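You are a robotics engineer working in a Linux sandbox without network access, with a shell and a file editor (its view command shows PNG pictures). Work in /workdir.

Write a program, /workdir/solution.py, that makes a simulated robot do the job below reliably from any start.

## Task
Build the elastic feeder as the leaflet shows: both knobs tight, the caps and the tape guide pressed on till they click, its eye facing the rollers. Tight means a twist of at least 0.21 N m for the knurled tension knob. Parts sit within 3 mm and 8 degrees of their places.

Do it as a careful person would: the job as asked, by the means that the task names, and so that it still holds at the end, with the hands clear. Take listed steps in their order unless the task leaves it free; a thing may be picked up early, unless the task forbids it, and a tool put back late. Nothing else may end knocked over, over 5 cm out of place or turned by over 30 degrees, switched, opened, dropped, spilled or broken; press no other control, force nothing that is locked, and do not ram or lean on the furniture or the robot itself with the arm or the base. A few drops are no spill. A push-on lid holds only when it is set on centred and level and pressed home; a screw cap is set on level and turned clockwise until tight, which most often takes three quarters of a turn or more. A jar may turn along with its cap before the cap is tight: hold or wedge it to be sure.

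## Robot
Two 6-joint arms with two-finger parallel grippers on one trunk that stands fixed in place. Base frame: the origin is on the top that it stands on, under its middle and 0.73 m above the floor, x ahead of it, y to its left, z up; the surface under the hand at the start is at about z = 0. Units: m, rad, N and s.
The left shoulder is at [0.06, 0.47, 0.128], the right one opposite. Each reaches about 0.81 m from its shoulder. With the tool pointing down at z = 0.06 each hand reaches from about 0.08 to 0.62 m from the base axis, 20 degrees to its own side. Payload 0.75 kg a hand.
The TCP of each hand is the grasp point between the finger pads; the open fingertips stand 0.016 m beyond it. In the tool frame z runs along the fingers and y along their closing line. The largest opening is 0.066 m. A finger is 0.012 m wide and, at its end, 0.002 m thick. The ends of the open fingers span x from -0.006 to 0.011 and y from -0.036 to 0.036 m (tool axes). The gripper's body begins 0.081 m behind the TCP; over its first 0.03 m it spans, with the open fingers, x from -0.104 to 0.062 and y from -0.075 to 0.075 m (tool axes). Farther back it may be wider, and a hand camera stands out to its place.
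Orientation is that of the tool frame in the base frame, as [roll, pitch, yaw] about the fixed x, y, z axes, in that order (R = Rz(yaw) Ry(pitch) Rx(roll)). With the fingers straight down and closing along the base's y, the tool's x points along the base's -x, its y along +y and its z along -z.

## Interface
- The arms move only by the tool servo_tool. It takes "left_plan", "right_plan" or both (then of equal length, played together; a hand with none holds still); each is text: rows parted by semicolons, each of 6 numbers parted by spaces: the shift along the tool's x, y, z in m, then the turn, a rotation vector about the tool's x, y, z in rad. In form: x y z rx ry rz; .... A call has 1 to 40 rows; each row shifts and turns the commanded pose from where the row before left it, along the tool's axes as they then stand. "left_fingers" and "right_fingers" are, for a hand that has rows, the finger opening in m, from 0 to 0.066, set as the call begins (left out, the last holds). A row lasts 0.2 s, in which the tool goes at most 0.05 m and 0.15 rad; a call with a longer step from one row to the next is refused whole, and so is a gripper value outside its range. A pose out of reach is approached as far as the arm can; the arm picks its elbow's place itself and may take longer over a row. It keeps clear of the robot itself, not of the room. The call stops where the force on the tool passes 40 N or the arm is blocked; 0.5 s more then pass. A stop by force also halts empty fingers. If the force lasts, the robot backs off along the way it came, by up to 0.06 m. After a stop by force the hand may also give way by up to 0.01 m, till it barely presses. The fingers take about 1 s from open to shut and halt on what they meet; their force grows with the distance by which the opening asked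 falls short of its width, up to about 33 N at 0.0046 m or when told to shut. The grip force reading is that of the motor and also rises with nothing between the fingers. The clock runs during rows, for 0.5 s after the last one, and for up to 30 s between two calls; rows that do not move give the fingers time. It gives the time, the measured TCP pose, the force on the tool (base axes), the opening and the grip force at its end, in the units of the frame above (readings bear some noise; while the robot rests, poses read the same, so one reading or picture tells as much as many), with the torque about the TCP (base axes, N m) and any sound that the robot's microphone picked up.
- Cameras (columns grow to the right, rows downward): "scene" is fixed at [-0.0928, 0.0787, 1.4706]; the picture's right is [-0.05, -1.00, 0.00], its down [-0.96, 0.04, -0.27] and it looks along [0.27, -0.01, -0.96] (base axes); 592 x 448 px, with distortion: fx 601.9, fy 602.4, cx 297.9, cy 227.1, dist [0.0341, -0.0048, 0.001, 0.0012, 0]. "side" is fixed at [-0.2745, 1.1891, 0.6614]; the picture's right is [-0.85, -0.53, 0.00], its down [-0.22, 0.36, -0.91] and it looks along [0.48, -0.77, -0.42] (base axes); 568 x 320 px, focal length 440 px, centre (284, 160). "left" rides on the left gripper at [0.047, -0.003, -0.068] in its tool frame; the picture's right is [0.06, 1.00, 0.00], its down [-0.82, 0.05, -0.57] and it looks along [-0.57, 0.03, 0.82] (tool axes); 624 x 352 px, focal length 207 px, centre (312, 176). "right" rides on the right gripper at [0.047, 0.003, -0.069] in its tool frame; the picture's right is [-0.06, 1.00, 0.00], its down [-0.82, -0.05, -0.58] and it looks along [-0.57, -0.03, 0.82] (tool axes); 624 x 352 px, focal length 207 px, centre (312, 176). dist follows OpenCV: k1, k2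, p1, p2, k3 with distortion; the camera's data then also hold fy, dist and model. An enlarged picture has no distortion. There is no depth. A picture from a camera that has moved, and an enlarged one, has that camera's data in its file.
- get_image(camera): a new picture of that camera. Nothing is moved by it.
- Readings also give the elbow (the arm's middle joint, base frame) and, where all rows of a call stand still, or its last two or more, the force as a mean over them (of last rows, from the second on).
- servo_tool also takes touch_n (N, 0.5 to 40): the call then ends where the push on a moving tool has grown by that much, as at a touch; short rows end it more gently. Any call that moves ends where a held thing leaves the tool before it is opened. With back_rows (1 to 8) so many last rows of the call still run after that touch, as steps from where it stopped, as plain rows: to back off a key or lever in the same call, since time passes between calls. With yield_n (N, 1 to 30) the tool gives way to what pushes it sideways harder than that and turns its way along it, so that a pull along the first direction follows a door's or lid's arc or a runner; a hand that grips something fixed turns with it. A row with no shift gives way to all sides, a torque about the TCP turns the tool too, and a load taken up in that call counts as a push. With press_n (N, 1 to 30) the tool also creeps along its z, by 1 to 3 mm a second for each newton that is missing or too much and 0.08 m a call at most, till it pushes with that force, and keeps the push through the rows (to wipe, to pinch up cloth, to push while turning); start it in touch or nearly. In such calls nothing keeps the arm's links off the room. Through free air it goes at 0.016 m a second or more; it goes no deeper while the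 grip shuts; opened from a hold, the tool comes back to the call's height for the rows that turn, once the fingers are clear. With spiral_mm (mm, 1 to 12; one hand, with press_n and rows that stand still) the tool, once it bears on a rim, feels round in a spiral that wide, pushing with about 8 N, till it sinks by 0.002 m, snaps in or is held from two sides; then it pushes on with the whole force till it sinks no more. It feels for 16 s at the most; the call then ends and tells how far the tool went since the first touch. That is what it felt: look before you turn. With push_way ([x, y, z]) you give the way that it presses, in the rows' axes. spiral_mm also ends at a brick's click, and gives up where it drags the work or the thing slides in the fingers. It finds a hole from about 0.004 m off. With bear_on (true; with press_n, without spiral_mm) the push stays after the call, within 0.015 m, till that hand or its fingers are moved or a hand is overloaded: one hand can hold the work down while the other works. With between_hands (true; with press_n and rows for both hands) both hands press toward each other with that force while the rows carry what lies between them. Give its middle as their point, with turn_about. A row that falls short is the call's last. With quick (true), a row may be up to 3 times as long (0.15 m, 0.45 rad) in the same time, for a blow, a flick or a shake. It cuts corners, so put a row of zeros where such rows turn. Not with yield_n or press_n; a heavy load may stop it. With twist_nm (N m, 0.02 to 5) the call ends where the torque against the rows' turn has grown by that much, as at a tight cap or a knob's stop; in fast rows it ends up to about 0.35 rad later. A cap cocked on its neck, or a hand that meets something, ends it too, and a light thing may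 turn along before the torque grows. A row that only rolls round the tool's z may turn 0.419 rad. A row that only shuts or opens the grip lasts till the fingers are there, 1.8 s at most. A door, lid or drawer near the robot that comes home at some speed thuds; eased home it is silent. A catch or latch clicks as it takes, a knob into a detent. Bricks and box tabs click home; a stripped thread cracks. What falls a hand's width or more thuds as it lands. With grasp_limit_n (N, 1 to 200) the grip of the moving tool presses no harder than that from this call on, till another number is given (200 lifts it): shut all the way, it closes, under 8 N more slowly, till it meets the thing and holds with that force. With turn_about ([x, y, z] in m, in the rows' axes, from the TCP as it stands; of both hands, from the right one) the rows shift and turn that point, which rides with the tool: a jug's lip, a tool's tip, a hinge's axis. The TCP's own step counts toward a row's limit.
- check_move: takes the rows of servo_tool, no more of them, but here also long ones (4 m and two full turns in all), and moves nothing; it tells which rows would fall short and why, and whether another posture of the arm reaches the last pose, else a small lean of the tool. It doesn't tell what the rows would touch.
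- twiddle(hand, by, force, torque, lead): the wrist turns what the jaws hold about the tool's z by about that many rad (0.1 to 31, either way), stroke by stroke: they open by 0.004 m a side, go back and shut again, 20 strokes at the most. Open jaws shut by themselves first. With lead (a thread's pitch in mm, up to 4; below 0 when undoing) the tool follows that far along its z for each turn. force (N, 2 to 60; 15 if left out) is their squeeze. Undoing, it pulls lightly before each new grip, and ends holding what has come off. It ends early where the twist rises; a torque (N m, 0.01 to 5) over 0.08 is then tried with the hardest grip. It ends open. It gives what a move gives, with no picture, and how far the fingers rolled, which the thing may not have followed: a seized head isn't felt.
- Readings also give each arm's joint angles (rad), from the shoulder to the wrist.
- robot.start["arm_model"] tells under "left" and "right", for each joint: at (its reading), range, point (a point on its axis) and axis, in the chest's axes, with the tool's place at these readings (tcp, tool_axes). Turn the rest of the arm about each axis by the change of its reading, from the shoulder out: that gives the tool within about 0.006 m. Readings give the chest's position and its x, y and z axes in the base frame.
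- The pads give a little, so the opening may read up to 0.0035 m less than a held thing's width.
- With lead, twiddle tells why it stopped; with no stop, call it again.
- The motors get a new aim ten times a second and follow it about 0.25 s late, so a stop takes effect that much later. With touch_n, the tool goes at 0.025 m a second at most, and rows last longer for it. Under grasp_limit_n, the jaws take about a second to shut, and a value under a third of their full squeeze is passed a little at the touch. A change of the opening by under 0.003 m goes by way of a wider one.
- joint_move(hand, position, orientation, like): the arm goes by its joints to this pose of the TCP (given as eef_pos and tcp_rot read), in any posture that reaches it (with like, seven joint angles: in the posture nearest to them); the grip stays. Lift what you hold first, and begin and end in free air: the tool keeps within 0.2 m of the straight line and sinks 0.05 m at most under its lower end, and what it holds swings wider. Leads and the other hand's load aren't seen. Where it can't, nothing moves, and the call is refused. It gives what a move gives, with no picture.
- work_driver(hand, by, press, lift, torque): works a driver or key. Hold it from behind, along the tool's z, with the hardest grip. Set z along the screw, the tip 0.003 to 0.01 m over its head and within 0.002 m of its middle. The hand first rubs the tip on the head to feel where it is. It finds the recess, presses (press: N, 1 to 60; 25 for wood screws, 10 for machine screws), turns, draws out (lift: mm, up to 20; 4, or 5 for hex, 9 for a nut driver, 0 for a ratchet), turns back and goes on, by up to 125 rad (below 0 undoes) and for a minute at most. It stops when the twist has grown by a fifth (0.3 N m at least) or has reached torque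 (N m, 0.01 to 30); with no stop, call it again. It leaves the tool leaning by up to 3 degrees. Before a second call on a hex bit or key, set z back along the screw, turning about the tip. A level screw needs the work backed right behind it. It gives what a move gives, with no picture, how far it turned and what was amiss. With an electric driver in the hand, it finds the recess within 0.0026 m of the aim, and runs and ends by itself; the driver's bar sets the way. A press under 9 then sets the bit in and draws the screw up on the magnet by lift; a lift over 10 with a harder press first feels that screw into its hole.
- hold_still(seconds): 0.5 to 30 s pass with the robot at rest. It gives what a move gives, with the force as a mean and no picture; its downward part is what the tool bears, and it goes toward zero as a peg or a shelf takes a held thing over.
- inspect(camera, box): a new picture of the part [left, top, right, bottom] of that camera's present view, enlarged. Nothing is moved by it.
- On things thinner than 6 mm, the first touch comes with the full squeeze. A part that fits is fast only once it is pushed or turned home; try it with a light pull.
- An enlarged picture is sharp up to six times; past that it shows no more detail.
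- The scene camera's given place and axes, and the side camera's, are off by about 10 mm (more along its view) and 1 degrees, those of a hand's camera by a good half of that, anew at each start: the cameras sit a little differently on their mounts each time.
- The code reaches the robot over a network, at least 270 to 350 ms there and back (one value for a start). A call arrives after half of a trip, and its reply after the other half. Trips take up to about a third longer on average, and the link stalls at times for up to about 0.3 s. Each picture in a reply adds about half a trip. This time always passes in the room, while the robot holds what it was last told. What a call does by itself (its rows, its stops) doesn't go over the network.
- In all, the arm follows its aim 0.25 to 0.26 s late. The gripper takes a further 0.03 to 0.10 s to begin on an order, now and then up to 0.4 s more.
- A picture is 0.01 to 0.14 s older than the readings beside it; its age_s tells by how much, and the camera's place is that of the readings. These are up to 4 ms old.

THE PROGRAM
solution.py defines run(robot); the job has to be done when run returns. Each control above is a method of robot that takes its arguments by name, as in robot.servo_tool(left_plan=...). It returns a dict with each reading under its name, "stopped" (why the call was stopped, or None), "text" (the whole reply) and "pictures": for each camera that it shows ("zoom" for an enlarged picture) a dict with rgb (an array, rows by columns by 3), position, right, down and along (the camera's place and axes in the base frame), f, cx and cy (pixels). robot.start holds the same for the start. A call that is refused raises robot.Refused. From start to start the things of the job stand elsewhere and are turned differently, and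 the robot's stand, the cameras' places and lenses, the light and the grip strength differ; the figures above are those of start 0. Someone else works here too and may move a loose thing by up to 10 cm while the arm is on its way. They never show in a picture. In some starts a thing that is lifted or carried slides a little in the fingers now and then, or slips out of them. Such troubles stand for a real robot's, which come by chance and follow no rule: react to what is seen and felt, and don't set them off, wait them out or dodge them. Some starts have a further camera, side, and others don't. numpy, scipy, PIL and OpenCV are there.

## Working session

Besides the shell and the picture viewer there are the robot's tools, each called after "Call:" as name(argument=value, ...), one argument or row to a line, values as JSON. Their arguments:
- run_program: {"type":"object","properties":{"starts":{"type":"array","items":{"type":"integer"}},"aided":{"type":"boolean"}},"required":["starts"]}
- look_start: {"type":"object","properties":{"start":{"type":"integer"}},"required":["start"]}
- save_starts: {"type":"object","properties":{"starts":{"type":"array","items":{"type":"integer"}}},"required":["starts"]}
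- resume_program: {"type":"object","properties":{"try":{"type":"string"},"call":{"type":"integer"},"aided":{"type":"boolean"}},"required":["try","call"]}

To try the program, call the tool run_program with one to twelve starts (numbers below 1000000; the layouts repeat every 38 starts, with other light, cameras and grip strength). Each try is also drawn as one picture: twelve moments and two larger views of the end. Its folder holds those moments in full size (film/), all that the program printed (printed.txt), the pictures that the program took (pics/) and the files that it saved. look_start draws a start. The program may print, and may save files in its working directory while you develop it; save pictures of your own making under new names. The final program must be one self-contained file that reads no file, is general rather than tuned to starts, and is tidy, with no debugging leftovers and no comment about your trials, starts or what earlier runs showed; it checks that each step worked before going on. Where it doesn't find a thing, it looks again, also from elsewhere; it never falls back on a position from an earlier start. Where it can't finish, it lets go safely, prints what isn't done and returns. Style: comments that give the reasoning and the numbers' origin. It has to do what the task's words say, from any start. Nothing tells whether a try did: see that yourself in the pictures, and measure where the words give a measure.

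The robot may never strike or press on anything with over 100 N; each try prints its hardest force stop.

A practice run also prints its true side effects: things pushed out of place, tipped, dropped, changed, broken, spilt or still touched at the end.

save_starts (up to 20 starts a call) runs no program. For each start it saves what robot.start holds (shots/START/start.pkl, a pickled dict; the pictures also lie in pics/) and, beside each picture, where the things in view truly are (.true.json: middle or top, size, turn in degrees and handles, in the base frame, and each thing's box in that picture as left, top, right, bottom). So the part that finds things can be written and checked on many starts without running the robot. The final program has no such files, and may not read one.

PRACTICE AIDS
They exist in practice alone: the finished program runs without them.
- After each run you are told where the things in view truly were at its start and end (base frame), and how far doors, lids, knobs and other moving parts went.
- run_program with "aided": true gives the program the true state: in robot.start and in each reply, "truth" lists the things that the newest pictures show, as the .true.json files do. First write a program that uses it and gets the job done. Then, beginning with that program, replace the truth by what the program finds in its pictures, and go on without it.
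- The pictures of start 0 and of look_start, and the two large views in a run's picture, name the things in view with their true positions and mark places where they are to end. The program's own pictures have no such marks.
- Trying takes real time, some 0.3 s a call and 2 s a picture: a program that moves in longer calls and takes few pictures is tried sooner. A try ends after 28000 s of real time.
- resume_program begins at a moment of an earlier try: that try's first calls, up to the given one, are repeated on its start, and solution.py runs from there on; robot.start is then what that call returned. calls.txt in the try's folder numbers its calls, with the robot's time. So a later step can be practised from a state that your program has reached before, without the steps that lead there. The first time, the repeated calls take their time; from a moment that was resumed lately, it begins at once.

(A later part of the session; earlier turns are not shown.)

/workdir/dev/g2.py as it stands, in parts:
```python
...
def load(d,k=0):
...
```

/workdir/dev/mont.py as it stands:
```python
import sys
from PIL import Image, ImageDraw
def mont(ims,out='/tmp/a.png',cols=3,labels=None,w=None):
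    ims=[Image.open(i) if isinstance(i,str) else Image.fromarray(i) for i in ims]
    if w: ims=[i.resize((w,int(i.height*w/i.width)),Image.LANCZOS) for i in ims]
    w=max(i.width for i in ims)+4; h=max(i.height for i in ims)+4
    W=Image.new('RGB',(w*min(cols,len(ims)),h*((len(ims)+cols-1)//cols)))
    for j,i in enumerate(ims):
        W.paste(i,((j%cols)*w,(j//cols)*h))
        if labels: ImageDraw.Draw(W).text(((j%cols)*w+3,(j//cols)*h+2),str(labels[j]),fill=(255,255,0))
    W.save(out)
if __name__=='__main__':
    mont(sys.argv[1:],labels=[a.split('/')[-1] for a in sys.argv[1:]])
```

Call:
run_program(
  starts=[400,401,402,403,404,405,406,407,408,409,410,411],
)

```text
start 400: the program ran to its end; ended at 1696 s after 969 calls; force stops 0; side effects: none; picture: runs/047_start400/film.png
truly, at the start (base frame, m): feeder base middle [0.183, 0.039, 0.052], turned -79.0 degrees; brake pad middle [0.117, 0.233, 0.004], turned -16.0 degrees; spool plate middle [0.223, 0.44, 0.005], turned -149.0 degrees; black elastic spool middle [0.427, 0.337, 0.026], turned -41.0 degrees; spool collar middle [0.363, 0.157, 0.006], turned 116.0 degrees; brake pad middle [0.515, 0.298, 0.004], turned 118.0 degrees; spool plate middle [0.385, 0.473, 0.005], turned 141.0 degrees; white elastic spool middle [0.327, 0.229, 0.026], turned 10.0 degrees; spool collar middle [0.057, 0.273, 0.006], turned 155.0 degrees; small roller middle [0.347, -0.147, 0.015], turned 86.0 degrees; large roller middle [0.401, -0.137, 0.015], turned -7.0 degrees; small roller middle [0.503, -0.332, 0.015], turned -126.0 degrees; roller bridge middle [0.279, -0.259, 0.005], turned -146.0 degrees; knurled tension knob middle [0.405, -0.196, 0.008], turned 81.0 degrees; knurled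 tension knob middle [0.251, -0.383, 0.008], turned -124.0 degrees; pin cap middle [0.429, -0.338, 0.009], turned -1.0 degrees
truly, at the end (base frame, m): feeder base middle [0.183, 0.039, 0.052], turned -79.0 degrees; brake pad middle [0.178, 0.137, 0.017], turned -13.0 degrees; spool plate middle [0.192, 0.058, 0.025], turned 142.0 degrees; black elastic spool middle [0.177, 0.137, 0.056], turned -121.0 degrees; spool collar middle [0.177, 0.137, 0.088], turned 84.0 degrees; spool plate middle [0.177, 0.137, 0.025], turned 63.0 degrees; white elastic spool middle [0.192, 0.059, 0.056], turned -20.0 degrees; spool collar middle [0.192, 0.059, 0.088], turned 175.0 degrees; small roller middle [0.237, -0.016, 0.028], turned 78.0 degrees; large roller middle [0.196, -0.024, 0.028], turned 5.0 degrees; small roller middle [0.154, -0.031, 0.028], turned -75.0 degrees; roller bridge middle [0.196, -0.024, 0.048], turned 100.0 degrees; knurled tension knob middle [0.177, 0.137, 0.101], turned 70.0 degrees; knurled tension knob middle [0.192, 0.059, 0.101], turned -153.0 degrees; pin cap middle [0.237, -0.016, 0.061], turned 49.0 degrees; pin cap middle [0.154, -0.032, 0.061], turned 171.0 degrees
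The feeder is built.

start 401: the program ran to its end; ended at 1790 s after 1000 calls; force stops 0; side effects: none; picture: runs/047_start401/film.png
truly, at the start (base frame, m): feeder base middle [0.155, -0.029, 0.052], turned 92.0 degrees; brake pad middle [0.393, -0.051, 0.004], turned -4.0 degrees; spool plate middle [0.442, 0.364, 0.005], turned -8.0 degrees; black elastic spool middle [0.085, 0.276, 0.026], turned -146.0 degrees; spool collar middle [0.349, 0.176, 0.006], turned 134.0 degrees; brake pad middle [0.417, 0.216, 0.004], turned -149.0 degrees; spool plate middle [0.3, 0.256, 0.005], turned 33.0 degrees; white elastic spool middle [0.301, 0.102, 0.026], turned -107.0 degrees; spool collar middle [0.268, -0.04, 0.006], turned 84.0 degrees; small roller middle [0.131, -0.226, 0.015], turned 137.0 degrees; large roller middle [0.496, -0.373, 0.015], turned 53.0 degrees; small roller middle [0.324, -0.002, 0.015], turned -140.0 degrees; roller bridge middle [0.359, -0.533, 0.005], turned -90.0 degrees; knurled tension knob middle [0.411, -0.125, 0.008], turned -67.0 degrees; knurled tension knob middle [0.42, -0.383, 0.008], turned 36.0 degrees; pin cap middle [0.294, -0.385, 0.009], turned -7.0 degrees
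truly, at the end (base frame, m): feeder base middle [0.155, -0.029, 0.052], turned 92.0 degrees; brake pad middle [0.145, -0.127, 0.017], turned 29.0 degrees; spool plate middle [0.143, -0.048, 0.025], turned -46.0 degrees; black elastic spool middle [0.146, -0.127, 0.056], turned 85.0 degrees; spool collar middle [0.144, -0.048, 0.088], turned 117.0 degrees; brake pad middle [0.143, -0.048, 0.017], turned -157.0 degrees; spool plate middle [0.146, -0.128, 0.025], turned 145.0 degrees; white elastic spool middle [0.143, -0.048, 0.056], turned -105.0 degrees; spool collar middle [0.146, -0.127, 0.088], turned 106.0 degrees; large roller middle [0.153, 0.034, 0.028], turned 164.0 degrees; small roller middle [0.194, 0.036, 0.028], turned -157.0 degrees; roller bridge middle [0.152, 0.034, 0.048], turned -88.0 degrees; knurled tension knob middle [0.143, -0.047, 0.101], turned -129.0 degrees; knurled tension knob middle [0.146, -0.127, 0.101], turned 74.0 degrees; pin cap middle [0.195, 0.036, 0.061], turned 56.0 degrees; pin cap middle [0.111, 0.034, 0.061], turned -21.0 degrees
The feeder is built.

start 402: the program ran to its end; ended at 1691 s after 972 calls; force stops 0; side effects: none; picture: runs/047_start402/film.png
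truly, at the start (base frame, m): feeder base middle [0.275, -0.01, 0.052], turned -90.0 degrees; brake pad middle [0.157, -0.011, 0.004], turned -153.0 degrees; spool plate middle [0.094, 0.068, 0.005], turned -155.0 degrees; black elastic spool middle [0.187, 0.363, 0.026], turned 129.0 degrees; spool collar middle [0.298, 0.444, 0.006], turned 137.0 degrees; brake pad middle [0.387, -0.093, 0.004], turned 113.0 degrees; spool plate middle [0.254, 0.257, 0.005], turned -22.0 degrees; white elastic spool middle [0.488, 0.328, 0.026], turned -130.0 degrees; spool collar middle [0.444, 0.254, 0.006], turned -100.0 degrees; small roller middle [0.392, -0.411, 0.015], turned -180.0 degrees; large roller middle [0.425, -0.29, 0.015], turned -118.0 degrees; small roller middle [0.381, -0.041, 0.015], turned 102.0 degrees; roller bridge middle [0.523, -0.256, 0.005], turned -119.0 degrees; knurled tension knob middle [0.314, -0.256, 0.008], turned -143.0 degrees; knurled tension knob middle [0.277, -0.375, 0.008], turned 75.0 degrees; pin cap middle [0.278, -0.201, 0.009], turned 5.0 degrees
truly, at the end (base frame, m): feeder base middle [0.275, -0.01, 0.052], turned -90.0 degrees; brake pad middle [0.288, 0.087, 0.017], turned -134.0 degrees; spool plate middle [0.288, 0.008, 0.025], turned 56.0 degrees; black elastic spool middle [0.288, 0.087, 0.056], turned 109.0 degrees; spool collar middle [0.287, 0.007, 0.088], turned 76.0 degrees; spool plate middle [0.288, 0.088, 0.025], turned -32.0 degrees; white elastic spool middle [0.287, 0.007, 0.056], turned -170.0 degrees; spool collar middle [0.288, 0.087, 0.088], turned 175.0 degrees; small roller middle [0.316, -0.074, 0.028], turned -160.0 degrees; large roller middle [0.274, -0.075, 0.028], turned -107.0 degrees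; small roller middle [0.232, -0.074, 0.028], turned 102.0 degrees; roller bridge middle [0.274, -0.075, 0.048], turned 90.0 degrees; knurled tension knob middle [0.288, 0.088, 0.101], turned -99.0 degrees; knurled tension knob middle [0.287, 0.008, 0.101], turned 82.0 degrees; pin cap middle [0.233, -0.074, 0.062], turned 36.0 degrees; pin cap middle [0.316, -0.075, 0.061], turned -159.0 degrees
The feeder is built.

start 403: the program ran to its end; ended at 1628 s after 877 calls; force stops 0; side effects: none; picture: runs/047_start403/film.png
truly, at the start (base frame, m): feeder base middle [0.246, -0.054, 0.052], turned 153.0 degrees; brake pad middle [0.227, 0.213, 0.004], turned -65.0 degrees; spool plate middle [0.382, 0.32, 0.005], turned -67.0 degrees; black elastic spool middle [0.614, 0.292, 0.026], turned 88.0 degrees; spool collar middle [0.453, 0.019, 0.006], turned 91.0 degrees; brake pad middle [0.299, 0.134, 0.004], turned 116.0 degrees; spool plate middle [0.164, 0.122, 0.005], turned 113.0 degrees; white elastic spool middle [0.23, 0.318, 0.026], turned 6.0 degrees; spool collar middle [0.472, 0.349, 0.006], turned 71.0 degrees; small roller middle [0.383, 0.114, 0.015], turned -127.0 degrees; large roller middle [0.214, -0.452, 0.015], turned -50.0 degrees; small roller middle [0.339, -0.344, 0.015], turned -88.0 degrees; roller bridge middle [0.578, -0.4, 0.005], turned -153.0 degrees; knurled tension knob middle [0.316, -0.295, 0.008], turned -82.0 degrees; knurled tension knob middle [0.47, -0.364, 0.008], turned 163.0 degrees; pin cap middle [0.316, -0.23, 0.009], turned -47.0 degrees
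truly, at the end (base frame, m): feeder base middle [0.246, -0.055, 0.052], turned 152.0 degrees; brake pad middle [0.256, -0.075, 0.017], turned -114.0 degrees; spool plate middle [0.256, -0.075, 0.025], turned -104.0 degrees; black elastic spool middle [0.327, -0.112, 0.056], turned 50.0 degrees; spool collar middle [0.327, -0.112, 0.088], turned 92.0 degrees; brake pad middle [0.327, -0.112, 0.017], turned 119.0 degrees; spool plate middle [0.327, -0.112, 0.025], turned 85.0 degrees; white elastic spool middle [0.256, -0.075, 0.056], turned -39.0 degrees; spool collar middle [0.256, -0.075, 0.088], turned 22.0 degrees; small roller middle [0.209, 0.011, 0.028], turned -145.0 degrees; large roller middle [0.189, -0.025, 0.028], turned -18.0 degrees; small roller middle [0.17, -0.062, 0.028], turned -87.0 degrees; roller bridge middle [0.189, -0.025, 0.048], turned -28.0 degrees; knurled tension knob middle [0.256, -0.075, 0.101], turned -86.0 degrees; knurled tension knob middle [0.327, -0.112, 0.101], turned 168.0 degrees; pin cap middle [0.209, 0.012, 0.061], turned -16.0 degrees
The feeder is built.

start 404: the program ran to its end; ended at 1543 s after 878 calls; force stops 0; side effects: none; picture: runs/047_start404/film.png
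truly, at the start (base frame, m): feeder base middle [0.233, 0.068, 0.052], turned -145.0 degrees; brake pad middle [0.62, 0.429, 0.004], turned -99.0 degrees; spool plate middle [0.442, 0.2, 0.005], turned 52.0 degrees; black elastic spool middle [0.43, 0.357, 0.026], turned -130.0 degrees; spool collar middle [0.537, 0.472, 0.006], turned 1.0 degrees; brake pad middle [0.463, 0.279, 0.004], turned 155.0 degrees; spool plate middle [0.33, 0.259, 0.005], turned 130.0 degrees; white elastic spool middle [0.358, 0.475, 0.026], turned 29.0 degrees; spool collar middle [0.425, 0.043, 0.006], turned 10.0 degrees; small roller middle [0.231, -0.168, 0.015], turned 34.0 degrees; large roller middle [0.443, -0.009, 0.015], turned -10.0 degrees; small roller middle [0.347, -0.288, 0.015], turned -117.0 degrees; roller bridge middle [0.416, -0.128, 0.005], turned -94.0 degrees; knurled tension knob middle [0.148, -0.222, 0.008], turned -137.0 degrees; knurled tension knob middle [0.582, -0.286, 0.008], turned 152.0 degrees; pin cap middle [0.174, -0.107, 0.009], turned 154.0 degrees
truly, at the end (base frame, m): feeder base middle [0.233, 0.068, 0.052], turned -145.0 degrees; spool plate middle [0.321, 0.114, 0.025], turned 35.0 degrees; black elastic spool middle [0.322, 0.114, 0.056], turned -167.0 degrees; spool collar middle [0.321, 0.114, 0.088], turned -44.0 degrees; brake pad middle [0.321, 0.113, 0.017], turned 69.0 degrees; spool plate middle [0.256, 0.069, 0.025], turned 105.0 degrees; white elastic spool middle [0.256, 0.068, 0.056], turned -87.0 degrees; spool collar middle [0.255, 0.069, 0.088], turned 4.0 degrees; small roller middle [0.204, -0.002, 0.028], turned 69.0 degrees; large roller middle [0.181, 0.032, 0.028], turned -35.0 degrees; small roller middle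 [0.157, 0.067, 0.028], turned -72.0 degrees; roller bridge middle [0.181, 0.032, 0.048], turned 35.0 degrees; knurled tension knob middle [0.321, 0.114, 0.101], turned -158.0 degrees; knurled tension knob middle [0.255, 0.069, 0.101], turned 170.0 degrees; pin cap middle [0.157, 0.067, 0.061], turned 158.0 degrees; pin cap middle [0.205, -0.003, 0.061], turned -174.0 degrees
The feeder is built.

start 405: the program ran to its end; ended at 1521 s after 890 calls; force stops 0; side effects: none; picture: runs/047_start405/film.png
truly, at the start (base frame, m): feeder base middle [0.325, -0.11, 0.052], turned -90.0 degrees; brake pad middle [0.561, 0.188, 0.004], turned -116.0 degrees; spool plate middle [0.559, 0.306, 0.005], turned -23.0 degrees; black elastic spool middle [0.228, 0.394, 0.026], turned 112.0 degrees; spool collar middle [0.481, 0.25, 0.006], turned -119.0 degrees; brake pad middle [0.43, 0.006, 0.004], turned 28.0 degrees; spool plate middle [0.422, 0.099, 0.005], turned -111.0 degrees; white elastic spool middle [0.21, 0.199, 0.026], turned -79.0 degrees; spool collar middle [0.294, 0.082, 0.006], turned -136.0 degrees; small roller middle [0.44, -0.05, 0.015], turned -171.0 degrees; large roller middle [0.467, -0.127, 0.015], turned -162.0 degrees; small roller middle [0.346, -0.334, 0.015], turned 176.0 degrees; roller bridge middle [0.182, -0.269, 0.005], turned 101.0 degrees; knurled tension knob middle [0.631, -0.398, 0.008], turned -159.0 degrees; knurled tension knob middle [0.509, -0.454, 0.008], turned -104.0 degrees; pin cap middle [0.42, -0.115, 0.009], turned -103.0 degrees
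truly, at the end (base frame, m): feeder base middle [0.321, -0.11, 0.052], turned -88.0 degrees; brake pad middle [0.333, -0.092, 0.017], turned -89.0 degrees; spool plate middle [0.333, -0.092, 0.025], turned 69.0 degrees; black elastic spool middle [0.33, -0.012, 0.056], turned -156.0 degrees; spool collar middle [0.331, -0.012, 0.088], turned -148.0 degrees; brake pad middle [0.331, -0.013, 0.017], turned -1.0 degrees; spool plate middle [0.331, -0.013, 0.025], turned -132.0 degrees; white elastic spool middle [0.333, -0.092, 0.056], turned -117.0 degrees; spool collar middle [0.333, -0.092, 0.088], turned -121.0 degrees; small roller middle [0.365, -0.173, 0.028], turned 170.0 degrees; large roller middle [0.322, -0.174, 0.028], turned 47.0 degrees; small roller middle [0.281, -0.175, 0.028], turned -152.0 degrees; roller bridge middle [0.323, -0.175, 0.048], turned 92.0 degrees; knurled tension knob middle [0.333, -0.092, 0.101], turned -41.0 degrees; knurled tension knob middle [0.33, -0.012, 0.101], turned -66.0 degrees; pin cap middle [0.281, -0.176, 0.061], turned -62.0 degrees
The feeder is built.

start 406: the program ran to its end; ended at 1671 s after 937 calls; force stops 0; side effects: none; picture: runs/047_start406/film.png
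truly, at the start (base frame, m): feeder base middle [0.325, -0.01, 0.052], turned -90.0 degrees; brake pad middle [0.177, -0.007, 0.004], turned -50.0 degrees; spool plate middle [0.353, 0.279, 0.005], turned 87.0 degrees; black elastic spool middle [0.395, 0.382, 0.026], turned 166.0 degrees; spool collar middle [0.468, 0.092, 0.006], turned -86.0 degrees; brake pad middle [0.297, 0.214, 0.004], turned -168.0 degrees; spool plate middle [0.441, -0.035, 0.005], turned -97.0 degrees; white elastic spool middle [0.401, 0.19, 0.026], turned 105.0 degrees; spool collar middle [0.577, 0.305, 0.006], turned 18.0 degrees; small roller middle [0.399, -0.323, 0.015], turned -117.0 degrees; large roller middle [0.166, -0.336, 0.015], turned -82.0 degrees; small roller middle [0.285, -0.32, 0.015], turned 92.0 degrees; roller bridge middle [0.103, -0.068, 0.005], turned 102.0 degrees; knurled tension knob middle [0.482, -0.481, 0.008], turned -104.0 degrees; knurled tension knob middle [0.332, -0.213, 0.008], turned -64.0 degrees; pin cap middle [0.17, -0.132, 0.009], turned 9.0 degrees
truly, at the end (base frame, m): feeder base middle [0.323, -0.009, 0.052], turned -89.0 degrees; spool plate middle [0.334, 0.089, 0.025], turned 68.0 degrees; black elastic spool middle [0.333, 0.089, 0.056], turned 135.0 degrees; spool collar middle [0.333, 0.09, 0.088], turned -87.0 degrees; brake pad middle [0.335, 0.009, 0.017], turned 132.0 degrees; spool plate middle [0.334, 0.01, 0.025], turned -86.0 degrees; white elastic spool middle [0.335, 0.009, 0.056], turned 85.0 degrees; spool collar middle [0.334, 0.009, 0.088], turned 128.0 degrees; small roller middle [0.282, -0.073, 0.028], turned -85.0 degrees; large roller middle [0.324, -0.073, 0.028], turned -113.0 degrees; small roller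 middle [0.366, -0.071, 0.028], turned 93.0 degrees; roller bridge middle [0.323, -0.073, 0.048], turned 91.0 degrees; knurled tension knob middle [0.334, 0.01, 0.101], turned -17.0 degrees; knurled tension knob middle [0.333, 0.09, 0.101], turned -25.0 degrees; pin cap middle [0.282, -0.073, 0.061], turned -2.0 degrees; pin cap middle [0.366, -0.072, 0.061], turned -122.0 degrees
The feeder is built.

start 407: the program ran to its end; ended at 1538 s after 880 calls; force stops 0; side effects: none; picture: runs/047_start407/film.png
truly, at the start (base frame, m): feeder base middle [0.255, 0.031, 0.052], turned 166.0 degrees; brake pad middle [0.317, 0.197, 0.004], turned 135.0 degrees; spool plate middle [0.603, 0.518, 0.005], turned -108.0 degrees; black elastic spool middle [0.388, 0.478, 0.026], turned -23.0 degrees; spool collar middle [0.418, 0.318, 0.006], turned 1.0 degrees; brake pad middle [0.197, 0.168, 0.004], turned 93.0 degrees; spool plate middle [0.33, 0.316, 0.005], turned 52.0 degrees; white elastic spool middle [0.173, 0.38, 0.026], turned 77.0 degrees; spool collar middle [0.313, 0.437, 0.006], turned 31.0 degrees; small roller middle [0.293, -0.095, 0.015], turned 177.0 degrees; large roller middle [0.48, -0.193, 0.015], turned -152.0 degrees; small roller middle [0.298, -0.144, 0.015], turned 43.0 degrees; roller bridge middle [0.257, -0.313, 0.005], turned -109.0 degrees; knurled tension knob middle [0.249, -0.244, 0.008], turned -6.0 degrees; knurled tension knob middle [0.357, -0.321, 0.008], turned -48.0 degrees; pin cap middle [0.418, -0.098, 0.009], turned -76.0 degrees
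truly, at the end (base frame, m): feeder base middle [0.255, 0.026, 0.052], turned 164.0 degrees; brake pad middle [0.269, 0.009, 0.017], turned 119.0 degrees; spool plate middle [0.269, 0.009, 0.025], turned 116.0 degrees; black elastic spool middle [0.346, -0.012, 0.056], turned -90.0 degrees; spool collar middle [0.346, -0.013, 0.088], turned -36.0 degrees; brake pad middle [0.346, -0.012, 0.017], turned 97.0 degrees; spool plate middle [0.346, -0.013, 0.025], turned 16.0 degrees; white elastic spool middle [0.269, 0.009, 0.056], turned -30.0 degrees; spool collar middle [0.269, 0.009, 0.088], turned -25.0 degrees; small roller middle [0.204, 0.084, 0.028], turned -169.0 degrees; large roller middle [0.193, 0.044, 0.028], turned -149.0 degrees; small roller middle [0.181, 0.004, 0.028], turned 33.0 degrees; roller bridge middle [0.193, 0.044, 0.048], turned -16.0 degrees; knurled tension knob middle [0.269, 0.009, 0.101], turned -18.0 degrees; knurled tension knob middle [0.345, -0.013, 0.101], turned -49.0 degrees; pin cap middle [0.205, 0.084, 0.061], turned -49.0 degrees
The feeder is built.

start 408: the program ran to its end; ended at 1832 s after 977 calls; force stops 0; side effects: none; picture: runs/047_start408/film.png
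truly, at the start (base frame, m): feeder base middle [0.365, -0.01, 0.052], turned 85.0 degrees; brake pad middle [0.222, 0.027, 0.004], turned 8.0 degrees; spool plate middle [0.361, 0.46, 0.005], turned 139.0 degrees; black elastic spool middle [0.501, 0.435, 0.026], turned 101.0 degrees; spool collar middle [0.149, 0.222, 0.006], turned -38.0 degrees; brake pad middle [0.165, 0.316, 0.004], turned -140.0 degrees; spool plate middle [0.554, 0.344, 0.005], turned -109.0 degrees; white elastic spool middle [0.456, 0.311, 0.026], turned 29.0 degrees; spool collar middle [0.339, 0.236, 0.006], turned 119.0 degrees; small roller middle [0.474, -0.062, 0.015], turned -163.0 degrees; large roller middle [0.236, -0.125, 0.015], turned 149.0 degrees; small roller middle [0.251, 0.081, 0.015], turned -109.0 degrees; roller bridge middle [0.387, -0.312, 0.005], turned -67.0 degrees; knurled tension knob middle [0.566, -0.262, 0.008], turned -28.0 degrees; knurled tension knob middle [0.525, -0.346, 0.008], turned -1.0 degrees; pin cap middle [0.467, -0.005, 0.009], turned 80.0 degrees
truly, at the end (base frame, m): feeder base middle [0.365, -0.01, 0.052], turned 85.0 degrees; brake pad middle [0.346, -0.108, 0.017], turned -39.0 degrees; spool plate middle [0.346, -0.107, 0.025], turned 34.0 degrees; black elastic spool middle [0.345, -0.107, 0.056], turned -115.0 degrees; spool collar middle [0.352, -0.028, 0.088], turned 10.0 degrees; spool plate middle [0.352, -0.028, 0.025], turned -154.0 degrees; white elastic spool middle [0.352, -0.027, 0.056], turned -16.0 degrees; spool collar middle [0.345, -0.107, 0.088], turned 130.0 degrees; small roller middle [0.329, 0.057, 0.028], turned -177.0 degrees; large roller middle [0.371, 0.054, 0.028], turned 61.0 degrees; small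 roller middle [0.413, 0.051, 0.028], turned -104.0 degrees; roller bridge middle [0.37, 0.054, 0.048], turned 85.0 degrees; knurled tension knob middle [0.352, -0.027, 0.101], turned -84.0 degrees; knurled tension knob middle [0.346, -0.107, 0.101], turned 10.0 degrees; pin cap middle [0.329, 0.057, 0.061], turned 106.0 degrees; pin cap middle [0.412, 0.05, 0.061], turned -176.0 degrees
The feeder is built.

start 409: the program ran to its end; ended at 1474 s after 845 calls; force stops 0; side effects: none; picture: runs/047_start409/film.png
truly, at the start (base frame, m): feeder base middle [0.267, -0.086, 0.052], turned 16.0 degrees; brake pad middle [0.401, 0.067, 0.004], turned 125.0 degrees; spool plate middle [0.36, 0.317, 0.005], turned 91.0 degrees; black elastic spool middle [0.19, 0.356, 0.026], turned 30.0 degrees; spool collar middle [0.295, 0.174, 0.006], turned 64.0 degrees; brake pad middle [0.27, 0.097, 0.004], turned -152.0 degrees; spool plate middle [0.405, 0.15, 0.005], turned -130.0 degrees; white elastic spool middle [0.419, 0.417, 0.026], turned 53.0 degrees; spool collar middle [0.345, 0.077, 0.006], turned -166.0 degrees; small roller middle [0.516, -0.279, 0.015], turned 40.0 degrees; large roller middle [0.334, -0.491, 0.015], turned -123.0 degrees; small roller middle [0.455, -0.034, 0.015], turned -78.0 degrees; roller bridge middle [0.237, -0.238, 0.005], turned -105.0 degrees; knurled tension knob middle [0.385, -0.238, 0.008], turned -139.0 degrees; knurled tension knob middle [0.567, -0.411, 0.008], turned 95.0 degrees; pin cap middle [0.491, -0.207, 0.009], turned -159.0 degrees
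truly, at the end (base frame, m): feeder base middle [0.267, -0.086, 0.052], turned 16.0 degrees; brake pad middle [0.169, -0.101, 0.017], turned 100.0 degrees; spool plate middle [0.247, -0.08, 0.025], turned 7.0 degrees; black elastic spool middle [0.169, -0.102, 0.056], turned 117.0 degrees; spool collar middle [0.247, -0.079, 0.088], turned 39.0 degrees; brake pad middle [0.246, -0.079, 0.017], turned -166.0 degrees; spool plate middle [0.17, -0.102, 0.025], turned -162.0 degrees; white elastic spool middle [0.247, -0.079, 0.056], turned -11.0 degrees; spool collar middle [0.17, -0.101, 0.088], turned 166.0 degrees; small roller middle [0.34, -0.108, 0.028], turned 86.0 degrees; large roller middle [0.328, -0.068, 0.028], turned -57.0 degrees; small roller middle [0.317, -0.027, 0.028], turned -52.0 degrees; roller bridge middle [0.328, -0.067, 0.048], turned 17.0 degrees; knurled tension knob middle [0.246, -0.079, 0.101], turned -138.0 degrees; knurled tension knob middle [0.169, -0.102, 0.101], turned 137.0 degrees; pin cap middle [0.316, -0.027, 0.061], turned -163.0 degrees
The feeder is built.

start 410: the program ran to its end; ended at 1611 s after 859 calls; force stops 0; side effects: none; picture: runs/047_start410/film.png
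truly, at the start (base frame, m): feeder base middle [0.25, -0.003, 0.052], turned 116.0 degrees; brake pad middle [0.152, 0.254, 0.004], turned 127.0 degrees; spool plate middle [0.471, 0.317, 0.005], turned -130.0 degrees; black elastic spool middle [0.369, 0.387, 0.026], turned 169.0 degrees; spool collar middle [0.271, 0.19, 0.006], turned 173.0 degrees; brake pad middle [0.298, 0.245, 0.004], turned 64.0 degrees; spool plate middle [0.378, 0.211, 0.005], turned 13.0 degrees; white elastic spool middle [0.464, 0.419, 0.026], turned -58.0 degrees; spool collar middle [0.298, 0.519, 0.006], turned -93.0 degrees; small roller middle [0.258, -0.229, 0.015], turned 139.0 degrees; large roller middle [0.348, -0.31, 0.015], turned 51.0 degrees; small roller middle [0.408, -0.147, 0.015], turned 96.0 degrees; roller bridge middle [0.118, -0.224, 0.005], turned 91.0 degrees; knurled tension knob middle [0.363, -0.37, 0.008], turned -148.0 degrees; knurled tension knob middle [0.336, -0.206, 0.008], turned 56.0 degrees; pin cap middle [0.407, -0.238, 0.009], turned -88.0 degrees
truly, at the end (base frame, m): feeder base middle [0.246, -0.007, 0.052], turned 113.0 degrees; spool plate middle [0.242, -0.028, 0.025], turned -127.0 degrees; black elastic spool middle [0.274, -0.101, 0.056], turned 132.0 degrees; spool collar middle [0.273, -0.102, 0.088], turned -151.0 degrees; brake pad middle [0.274, -0.102, 0.017], turned 69.0 degrees; spool plate middle [0.273, -0.102, 0.025], turned -173.0 degrees; white elastic spool middle [0.242, -0.027, 0.056], turned -125.0 degrees; spool collar middle [0.242, -0.028, 0.088], turned -175.0 degrees; small roller middle [0.26, 0.069, 0.028], turned 112.0 degrees; large roller middle [0.22, 0.052, 0.028], turned 84.0 degrees; small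 roller middle [0.182, 0.036, 0.028], turned 110.0 degrees; roller bridge middle [0.221, 0.053, 0.048], turned 113.0 degrees; knurled tension knob middle [0.242, -0.028, 0.101], turned -127.0 degrees; knurled tension knob middle [0.273, -0.101, 0.101], turned 47.0 degrees; pin cap middle [0.259, 0.069, 0.061], turned -54.0 degrees; pin cap middle [0.182, 0.036, 0.061], turned 4.0 degrees
The feeder is built.

start 411: the program ran to its end; ended at 1784 s after 1001 calls; force stops 0; side effects: none; picture: runs/047_start411/film.png
truly, at the start (base frame, m): feeder base middle [0.2, 0.187, 0.052], turned 99.0 degrees; brake pad middle [0.364, 0.28, 0.004], turned 45.0 degrees; spool plate middle [0.261, 0.488, 0.005], turned -100.0 degrees; black elastic spool middle [0.354, 0.496, 0.026], turned -13.0 degrees; spool collar middle [0.281, 0.4, 0.006], turned 54.0 degrees; brake pad middle [0.454, 0.154, 0.004], turned 9.0 degrees; spool plate middle [0.448, 0.484, 0.005], turned 49.0 degrees; white elastic spool middle [0.371, 0.188, 0.026], turned 29.0 degrees; spool collar middle [0.48, 0.412, 0.006], turned 17.0 degrees; small roller middle [0.183, -0.005, 0.015], turned 108.0 degrees; large roller middle [0.418, -0.112, 0.015], turned -131.0 degrees; small roller middle [0.254, -0.049, 0.015], turned 82.0 degrees; roller bridge middle [0.199, -0.242, 0.005], turned -58.0 degrees; knurled tension knob middle [0.365, -0.235, 0.008], turned -174.0 degrees; knurled tension knob middle [0.541, -0.308, 0.008], turned -133.0 degrees; pin cap middle [0.452, -0.207, 0.009], turned -17.0 degrees
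truly, at the end (base frame, m): feeder base middle [0.2, 0.187, 0.052], turned 99.0 degrees; brake pad middle [0.204, 0.088, 0.017], turned 13.0 degrees; spool plate middle [0.192, 0.167, 0.025], turned -171.0 degrees; black elastic spool middle [0.204, 0.088, 0.056], turned -84.0 degrees; spool collar middle [0.204, 0.088, 0.088], turned 3.0 degrees; brake pad middle [0.192, 0.167, 0.017], turned -24.0 degrees; spool plate middle [0.204, 0.088, 0.025], turned -8.0 degrees; white elastic spool middle [0.192, 0.167, 0.056], turned 8.0 degrees; spool collar middle [0.191, 0.167, 0.088], turned -45.0 degrees; small roller middle [0.232, 0.256, 0.028], turned 117.0 degrees; large roller middle [0.19, 0.251, 0.028], turned -82.0 degrees; small roller middle [0.149, 0.243, 0.028], turned 130.0 degrees; roller bridge middle [0.19, 0.25, 0.048], turned 99.0 degrees; knurled tension knob middle [0.204, 0.088, 0.101], turned -160.0 degrees; knurled tension knob middle [0.191, 0.167, 0.101], turned -100.0 degrees; pin cap middle [0.231, 0.257, 0.061], turned 46.0 degrees
The feeder is built.
```

```bash
cd /workdir && cp solution.py dev/final_047.py; ls runs/047_start400 runs/047_start400/film; awk '{$1="";$2="";$3=""; print}' runs/047_start*/calls.txt | sed -E 's/[0-9.]+/N/g' | cut -c1-150 | sort | uniq -c | sort -rn | head; ls runs/047_start400/pics | tail -4; ls dev; python -c "
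from PIL import Image; import glob
for f in sorted(glob.glob('runs/047_start400/film/*'))[-3:]+['runs/047_start400/film.png']: print(f, Image.open(f).size)"
```

```text
runs/047_start400:
calls.txt
film
film.png
pics
printed.txt
solution.py

runs/047_start400/film:
00_0s.png
01_48s.png
02_105s.png
03_163s.png
04_259s.png
05_401s.png
06_643s.png
07_794s.png
08_979s.png
09_1214s.png
10_1502s.png
11_1696s.png
   4315    servo_tool
   3043    joint_move
   1958    inspect
   1769    get_image
983_left.json
983_left.png
994_left.json
994_left.png
a1.py
a10.py
a11.py
a2.py
a3.py
a4.py
a5.py
a6.py
a7.py
a8.py
a9.py
b1.py
b2.py
b3.py
b4.py
b5.py
b6.py
b7.py
b8.py
b9.py
build.py
c1.py
c10.py
c2.py
c3.py
c4.py
c5.py
c6.py
c7.py
c8.py
c9.py
d1.py
d10.py
d11.py
d12.py
d13.py
d14.py
d15.py
d2.py
d20.py
d21.py
d22.py
d23.py
d24.py
d25.py
d26.py
d3.py
d30.py
d31.py
d32.py
d33.py
d34.py
d35.py
d4.py
d40.py
d41.py
d42.py
d5.py
d6.py
d7.py
d8.py
d9.py
e1.py
e10.py
e11.py
e12.py
e13.py
e14.py
e2.py
e3.py
e4.py
e5.py
e6.py
e7.py
e8.py
e9.py
final_034.py
final_047.py
fv.py
g1.py
g2.py
g3.py
g4.py
g5.py
g6.py
g7.py
g8.py
g9.py
h1.py
h10.py
h2.py
h3.py
h4.py
h5.py
h6.py
h7.py
h8.py
h9.py
jl.py
jl2.py
ld.py
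lg.sh
lib0.py
mkres.py
mont.py
rec.py
shutf.py
slides.py
solution_014.py
solution_017.py
solution_027.py
st.py
sub.py
sum.sh
sv.py
tidy1.py
tidy2.py
undef.py
x1.py
x10.py
x11.py
x12.py
x2.py
x20.py
x3.py
x4.py
x5.py
x6.py
x7.py
x8.py
x9.py
y1.py
y2.py
y3.py
y4.py
y5.py
runs/047_start400/film/09_1214s.png (640, 400)
runs/047_start400/film/10_1502s.png (640, 400)
runs/047_start400/film/11_1696s.png (640, 400)
runs/047_start400/film.png (1280, 1000)
```

```bash
cd /workdir/dev && cat x3.py | head -30; python - <<'E'
from mont import mont
from PIL import Image
import numpy as np,glob,cv2
ims=[];lab=[]
for d in sorted(glob.glob('/workdir/runs/047_start*')):
    a=np.array(Image.open(sorted(glob.glob(d+'/film/*'))[-1]).convert('RGB')); f=a.astype(int)
    m=((f[...,1]-f[...,0]>18)&(f[...,1]>f[...,2])).astype(np.uint8)
    n,l,s,c=cv2.connectedComponentsWithStats(cv2.dilate(m,np.ones((9,9),np.uint8)))
    k=1+np.argmax([m[l==i].sum() for i in range(1,n)]); x,y=c[k].astype(int)
    ims.append(a[max(y-55,0):y+35,max(x-60,0):x+60]); lab.append(d[-3:])
mont(ims,labels=lab,cols=4,w=360)
E
```

```text
from ld import *
import time
g=src(); globals().update(g)
def pictures(r,lo,hi):
    wood=None
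    for n in sorted(r.files):
        k=r.keep['pics'].get(n)
        if k is None: continue
        if k[4] is None and r.calls[n-1][0]=='get_image':
            wood=Picture(r.data(n)).wood_colour()
        if lo<=n<=hi:
            p=Picture(r.data(n)); p.pose=k[0]; p.balance(wood if k[4] is None else k[4]); yield n,k[1],p
if __name__=='__main__':
    r=Run(sys.argv[1]); P=np.array([*map(float,sys.argv[4:6]),.03])
    for n,side,p in pictures(r,int(sys.argv[2]),int(sys.argv[3])):
        t=time.time(); f=find_parts(p,[('spool',s) for s in SPOOLS_ON_SIDE],lambda xy:0.)
        good=[(round(s,2),sh.colour,T[:2,3].round(3).tolist(),round(heading(T[:,0])/DEG)%180) for s,k,sh,T in f if np.linalg.norm(T[:2,3]-P[:2])<.05]
        bad=[(round(s,2),sh.colour,T[:2,3].round(2).tolist()) for s,k,sh,T in f if np.linalg.norm(T[:2,3]-P[:2])>=.05]
        print(n,side,bool(p.shows(p.project(P))),max(good,default=0),max(bad,default=0),'%.1fs'%(time.time()-t))
```

View /tmp/a.png

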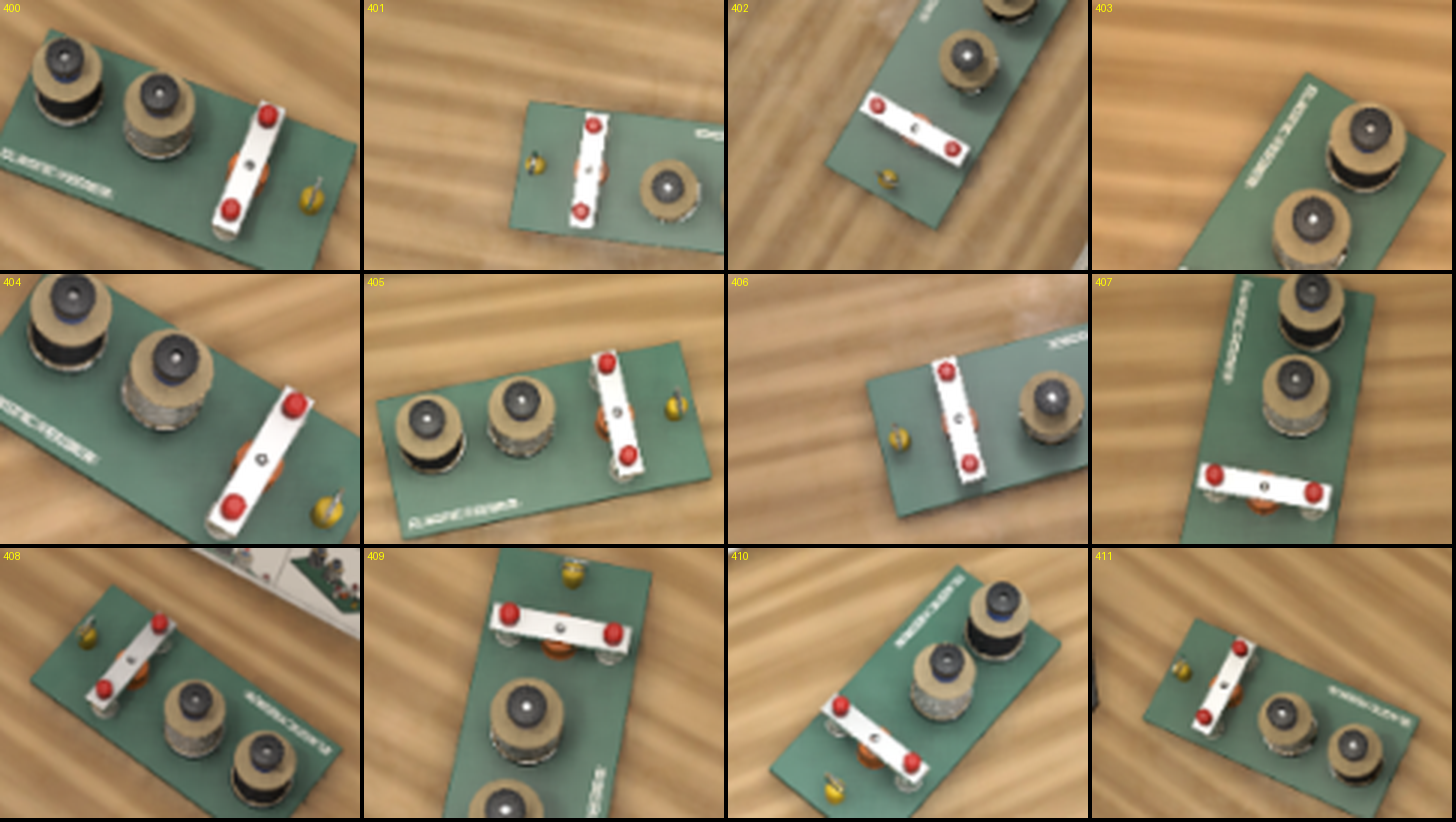

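```bash
cd /workdir/dev && cat > y6.py <<'E'
from mont import mont
from PIL import Image
import numpy as np,glob,cv2,json,os,sys
ims=[];lab=[]
for d in sorted(glob.glob('/workdir/runs/047_start*')):
    fs=sorted(glob.glob(d+'/pics/*.json'),key=lambda f:int(os.path.basename(f).split('_')[0])); began=False; ev=[]; prev=None
    for f in fs:
        j=json.load(open(f)); p=np.array(j.get('position',[0,0,9])); name=os.path.basename(f)[:-5]
        if 'zoom' in name and p[2]<.3: began=True
        if began and 'zoom' not in name and (p[2]>.25):
            ev.append((name,p.round(2).tolist()))
            if prev: ims.append(np.array(Image.open(prev[0][:-5]+'.png').convert('RGB'))); lab.append('%s before %s z%.2f -> %.3f'%(d[-3:],name,prev[1],p[2]))
            prev=None
        elif p[2]<.25: prev=(f,p[2])
    print(d[-3:],len(ev),[e[0] for e in ev])
mont(ims,labels=lab,cols=6,w=240,out='/tmp/b.png')
ims=[]
for s in (403,407):
    a=np.array(Image.open(sorted(glob.glob('/workdir/runs/047_start%d/film/*'%s))[-1]).convert('RGB')); f=a.astype(int)
    y,x=np.median(np.argwhere((f[...,1]-f[...,0]>18)&(f[...,1]>f[...,2])),0).astype(int); ims.append(a[max(y-80,0):y+100,max(x-90,0):x+70])
mont(ims,labels=[403,407],w=480)
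E
python y6.py
```

```text
400 3 ['643_right', '873_right', '1034_scene']
401 1 ['1063_scene']
402 3 ['219_right', '731_right', '1036_scene']
403 3 ['264_right', '567_left', '940_scene']
404 2 ['649_right', '940_scene']
405 1 ['954_scene']
406 2 ['666_right', '1000_scene']
407 1 ['942_scene']
408 5 ['126_right', '223_right', '353_right', '524_left', '1042_scene']
409 1 ['907_scene']
410 1 ['922_scene']
411 7 ['144_right', '259_right', '266_right', '319_right', '383_right', '912_right', '1066_scene']
```

View /tmp/a.png

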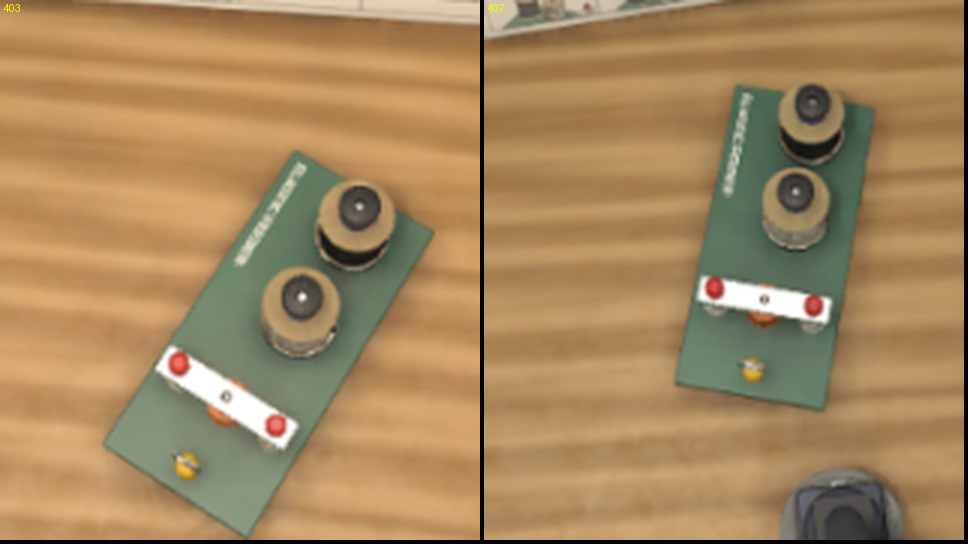

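View /tmp/b.png

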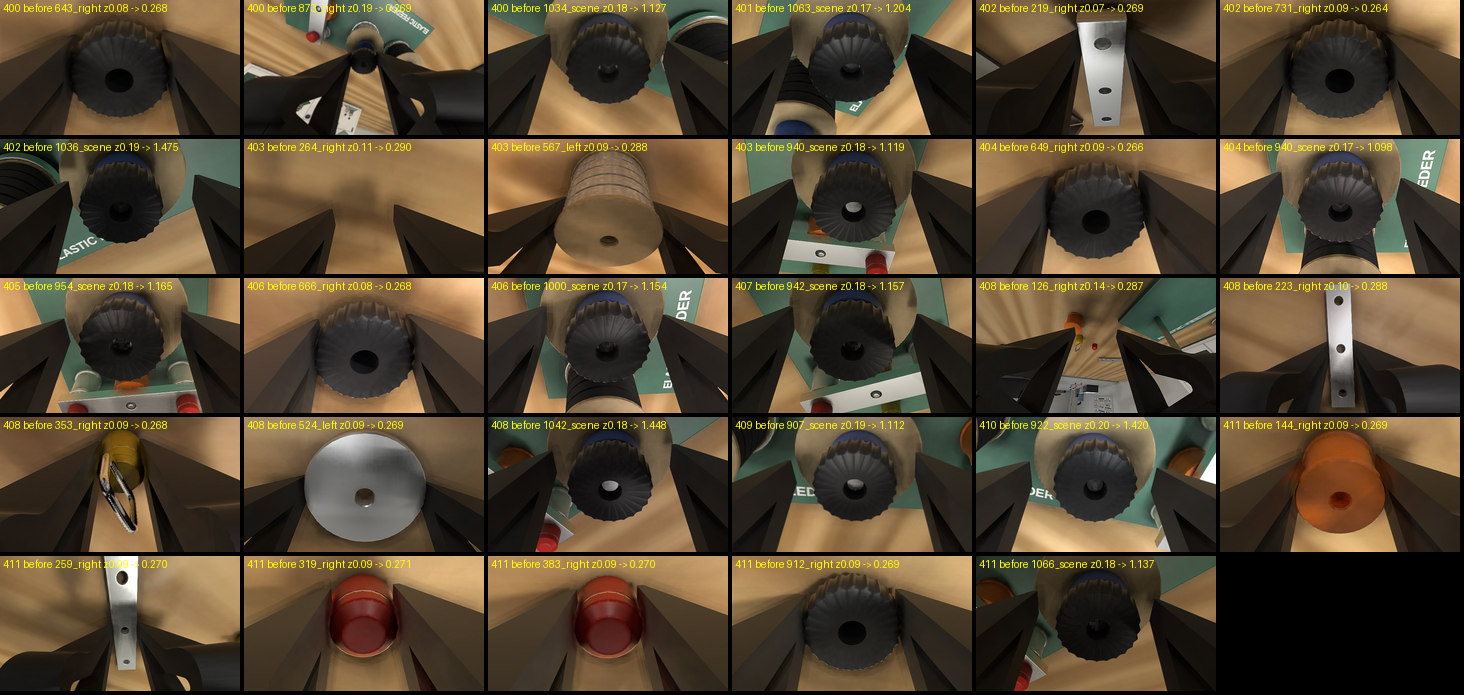

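```bash
cd /workdir/dev && python - <<'E'
from mont import mont
import json
fs=['403/pics/567_left','408/pics/223_right','400/pics/873_right','411/pics/259_right','411/pics/266_right','403/pics/264_right']
mont(['/workdir/runs/047_start'+f+'.png' for f in fs],labels=['%s z%.3f'%(f,json.load(open('/workdir/runs/047_start'+f+'.json'))['position'][2]) for f in fs],w=440)
E
cd ..; cmp solution.py runs/047_start411/solution.py && echo same; grep -nE '\bopen\(|pickle|import |print\(' solution.py; grep -niE '#.*(trial|start [0-9]|\bruns?\b|earlier|practice|debug|todo)' solution.py
```

```text
same
11:import re
12:from itertools import chain, product
14:import cv2
15:import numpy as np
16:from scipy.spatial.transform import Rotation
2384:        print("The feeder is built.")
2388:        print("Stopped because %s. Not done: %s." % (reason, "; ".join(undone)))
2392:        print("The hands aren't clear: %s." % reason)
```

View /tmp/a.png

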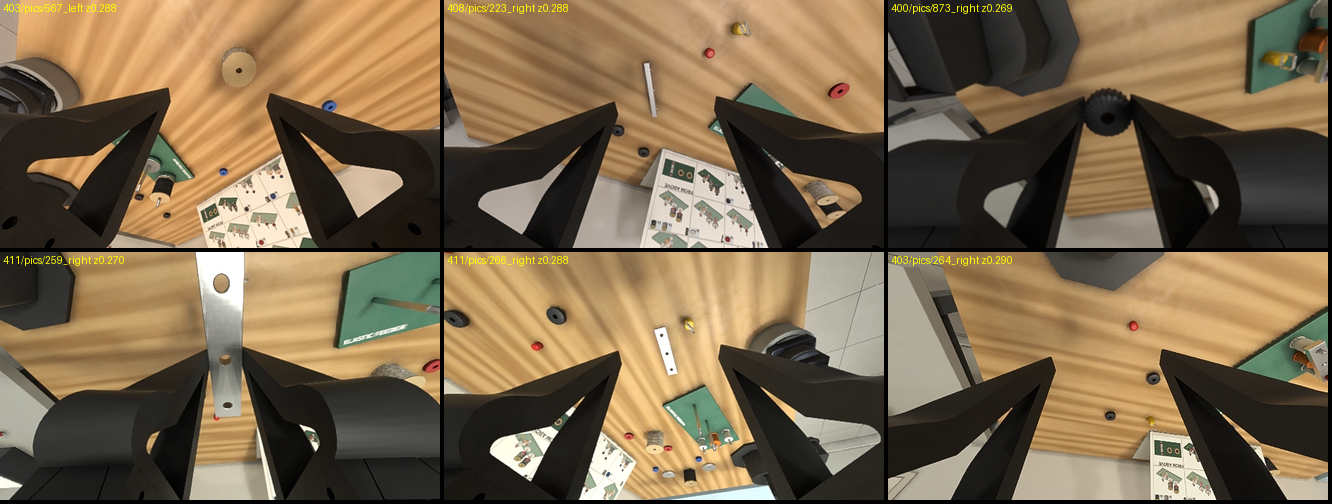

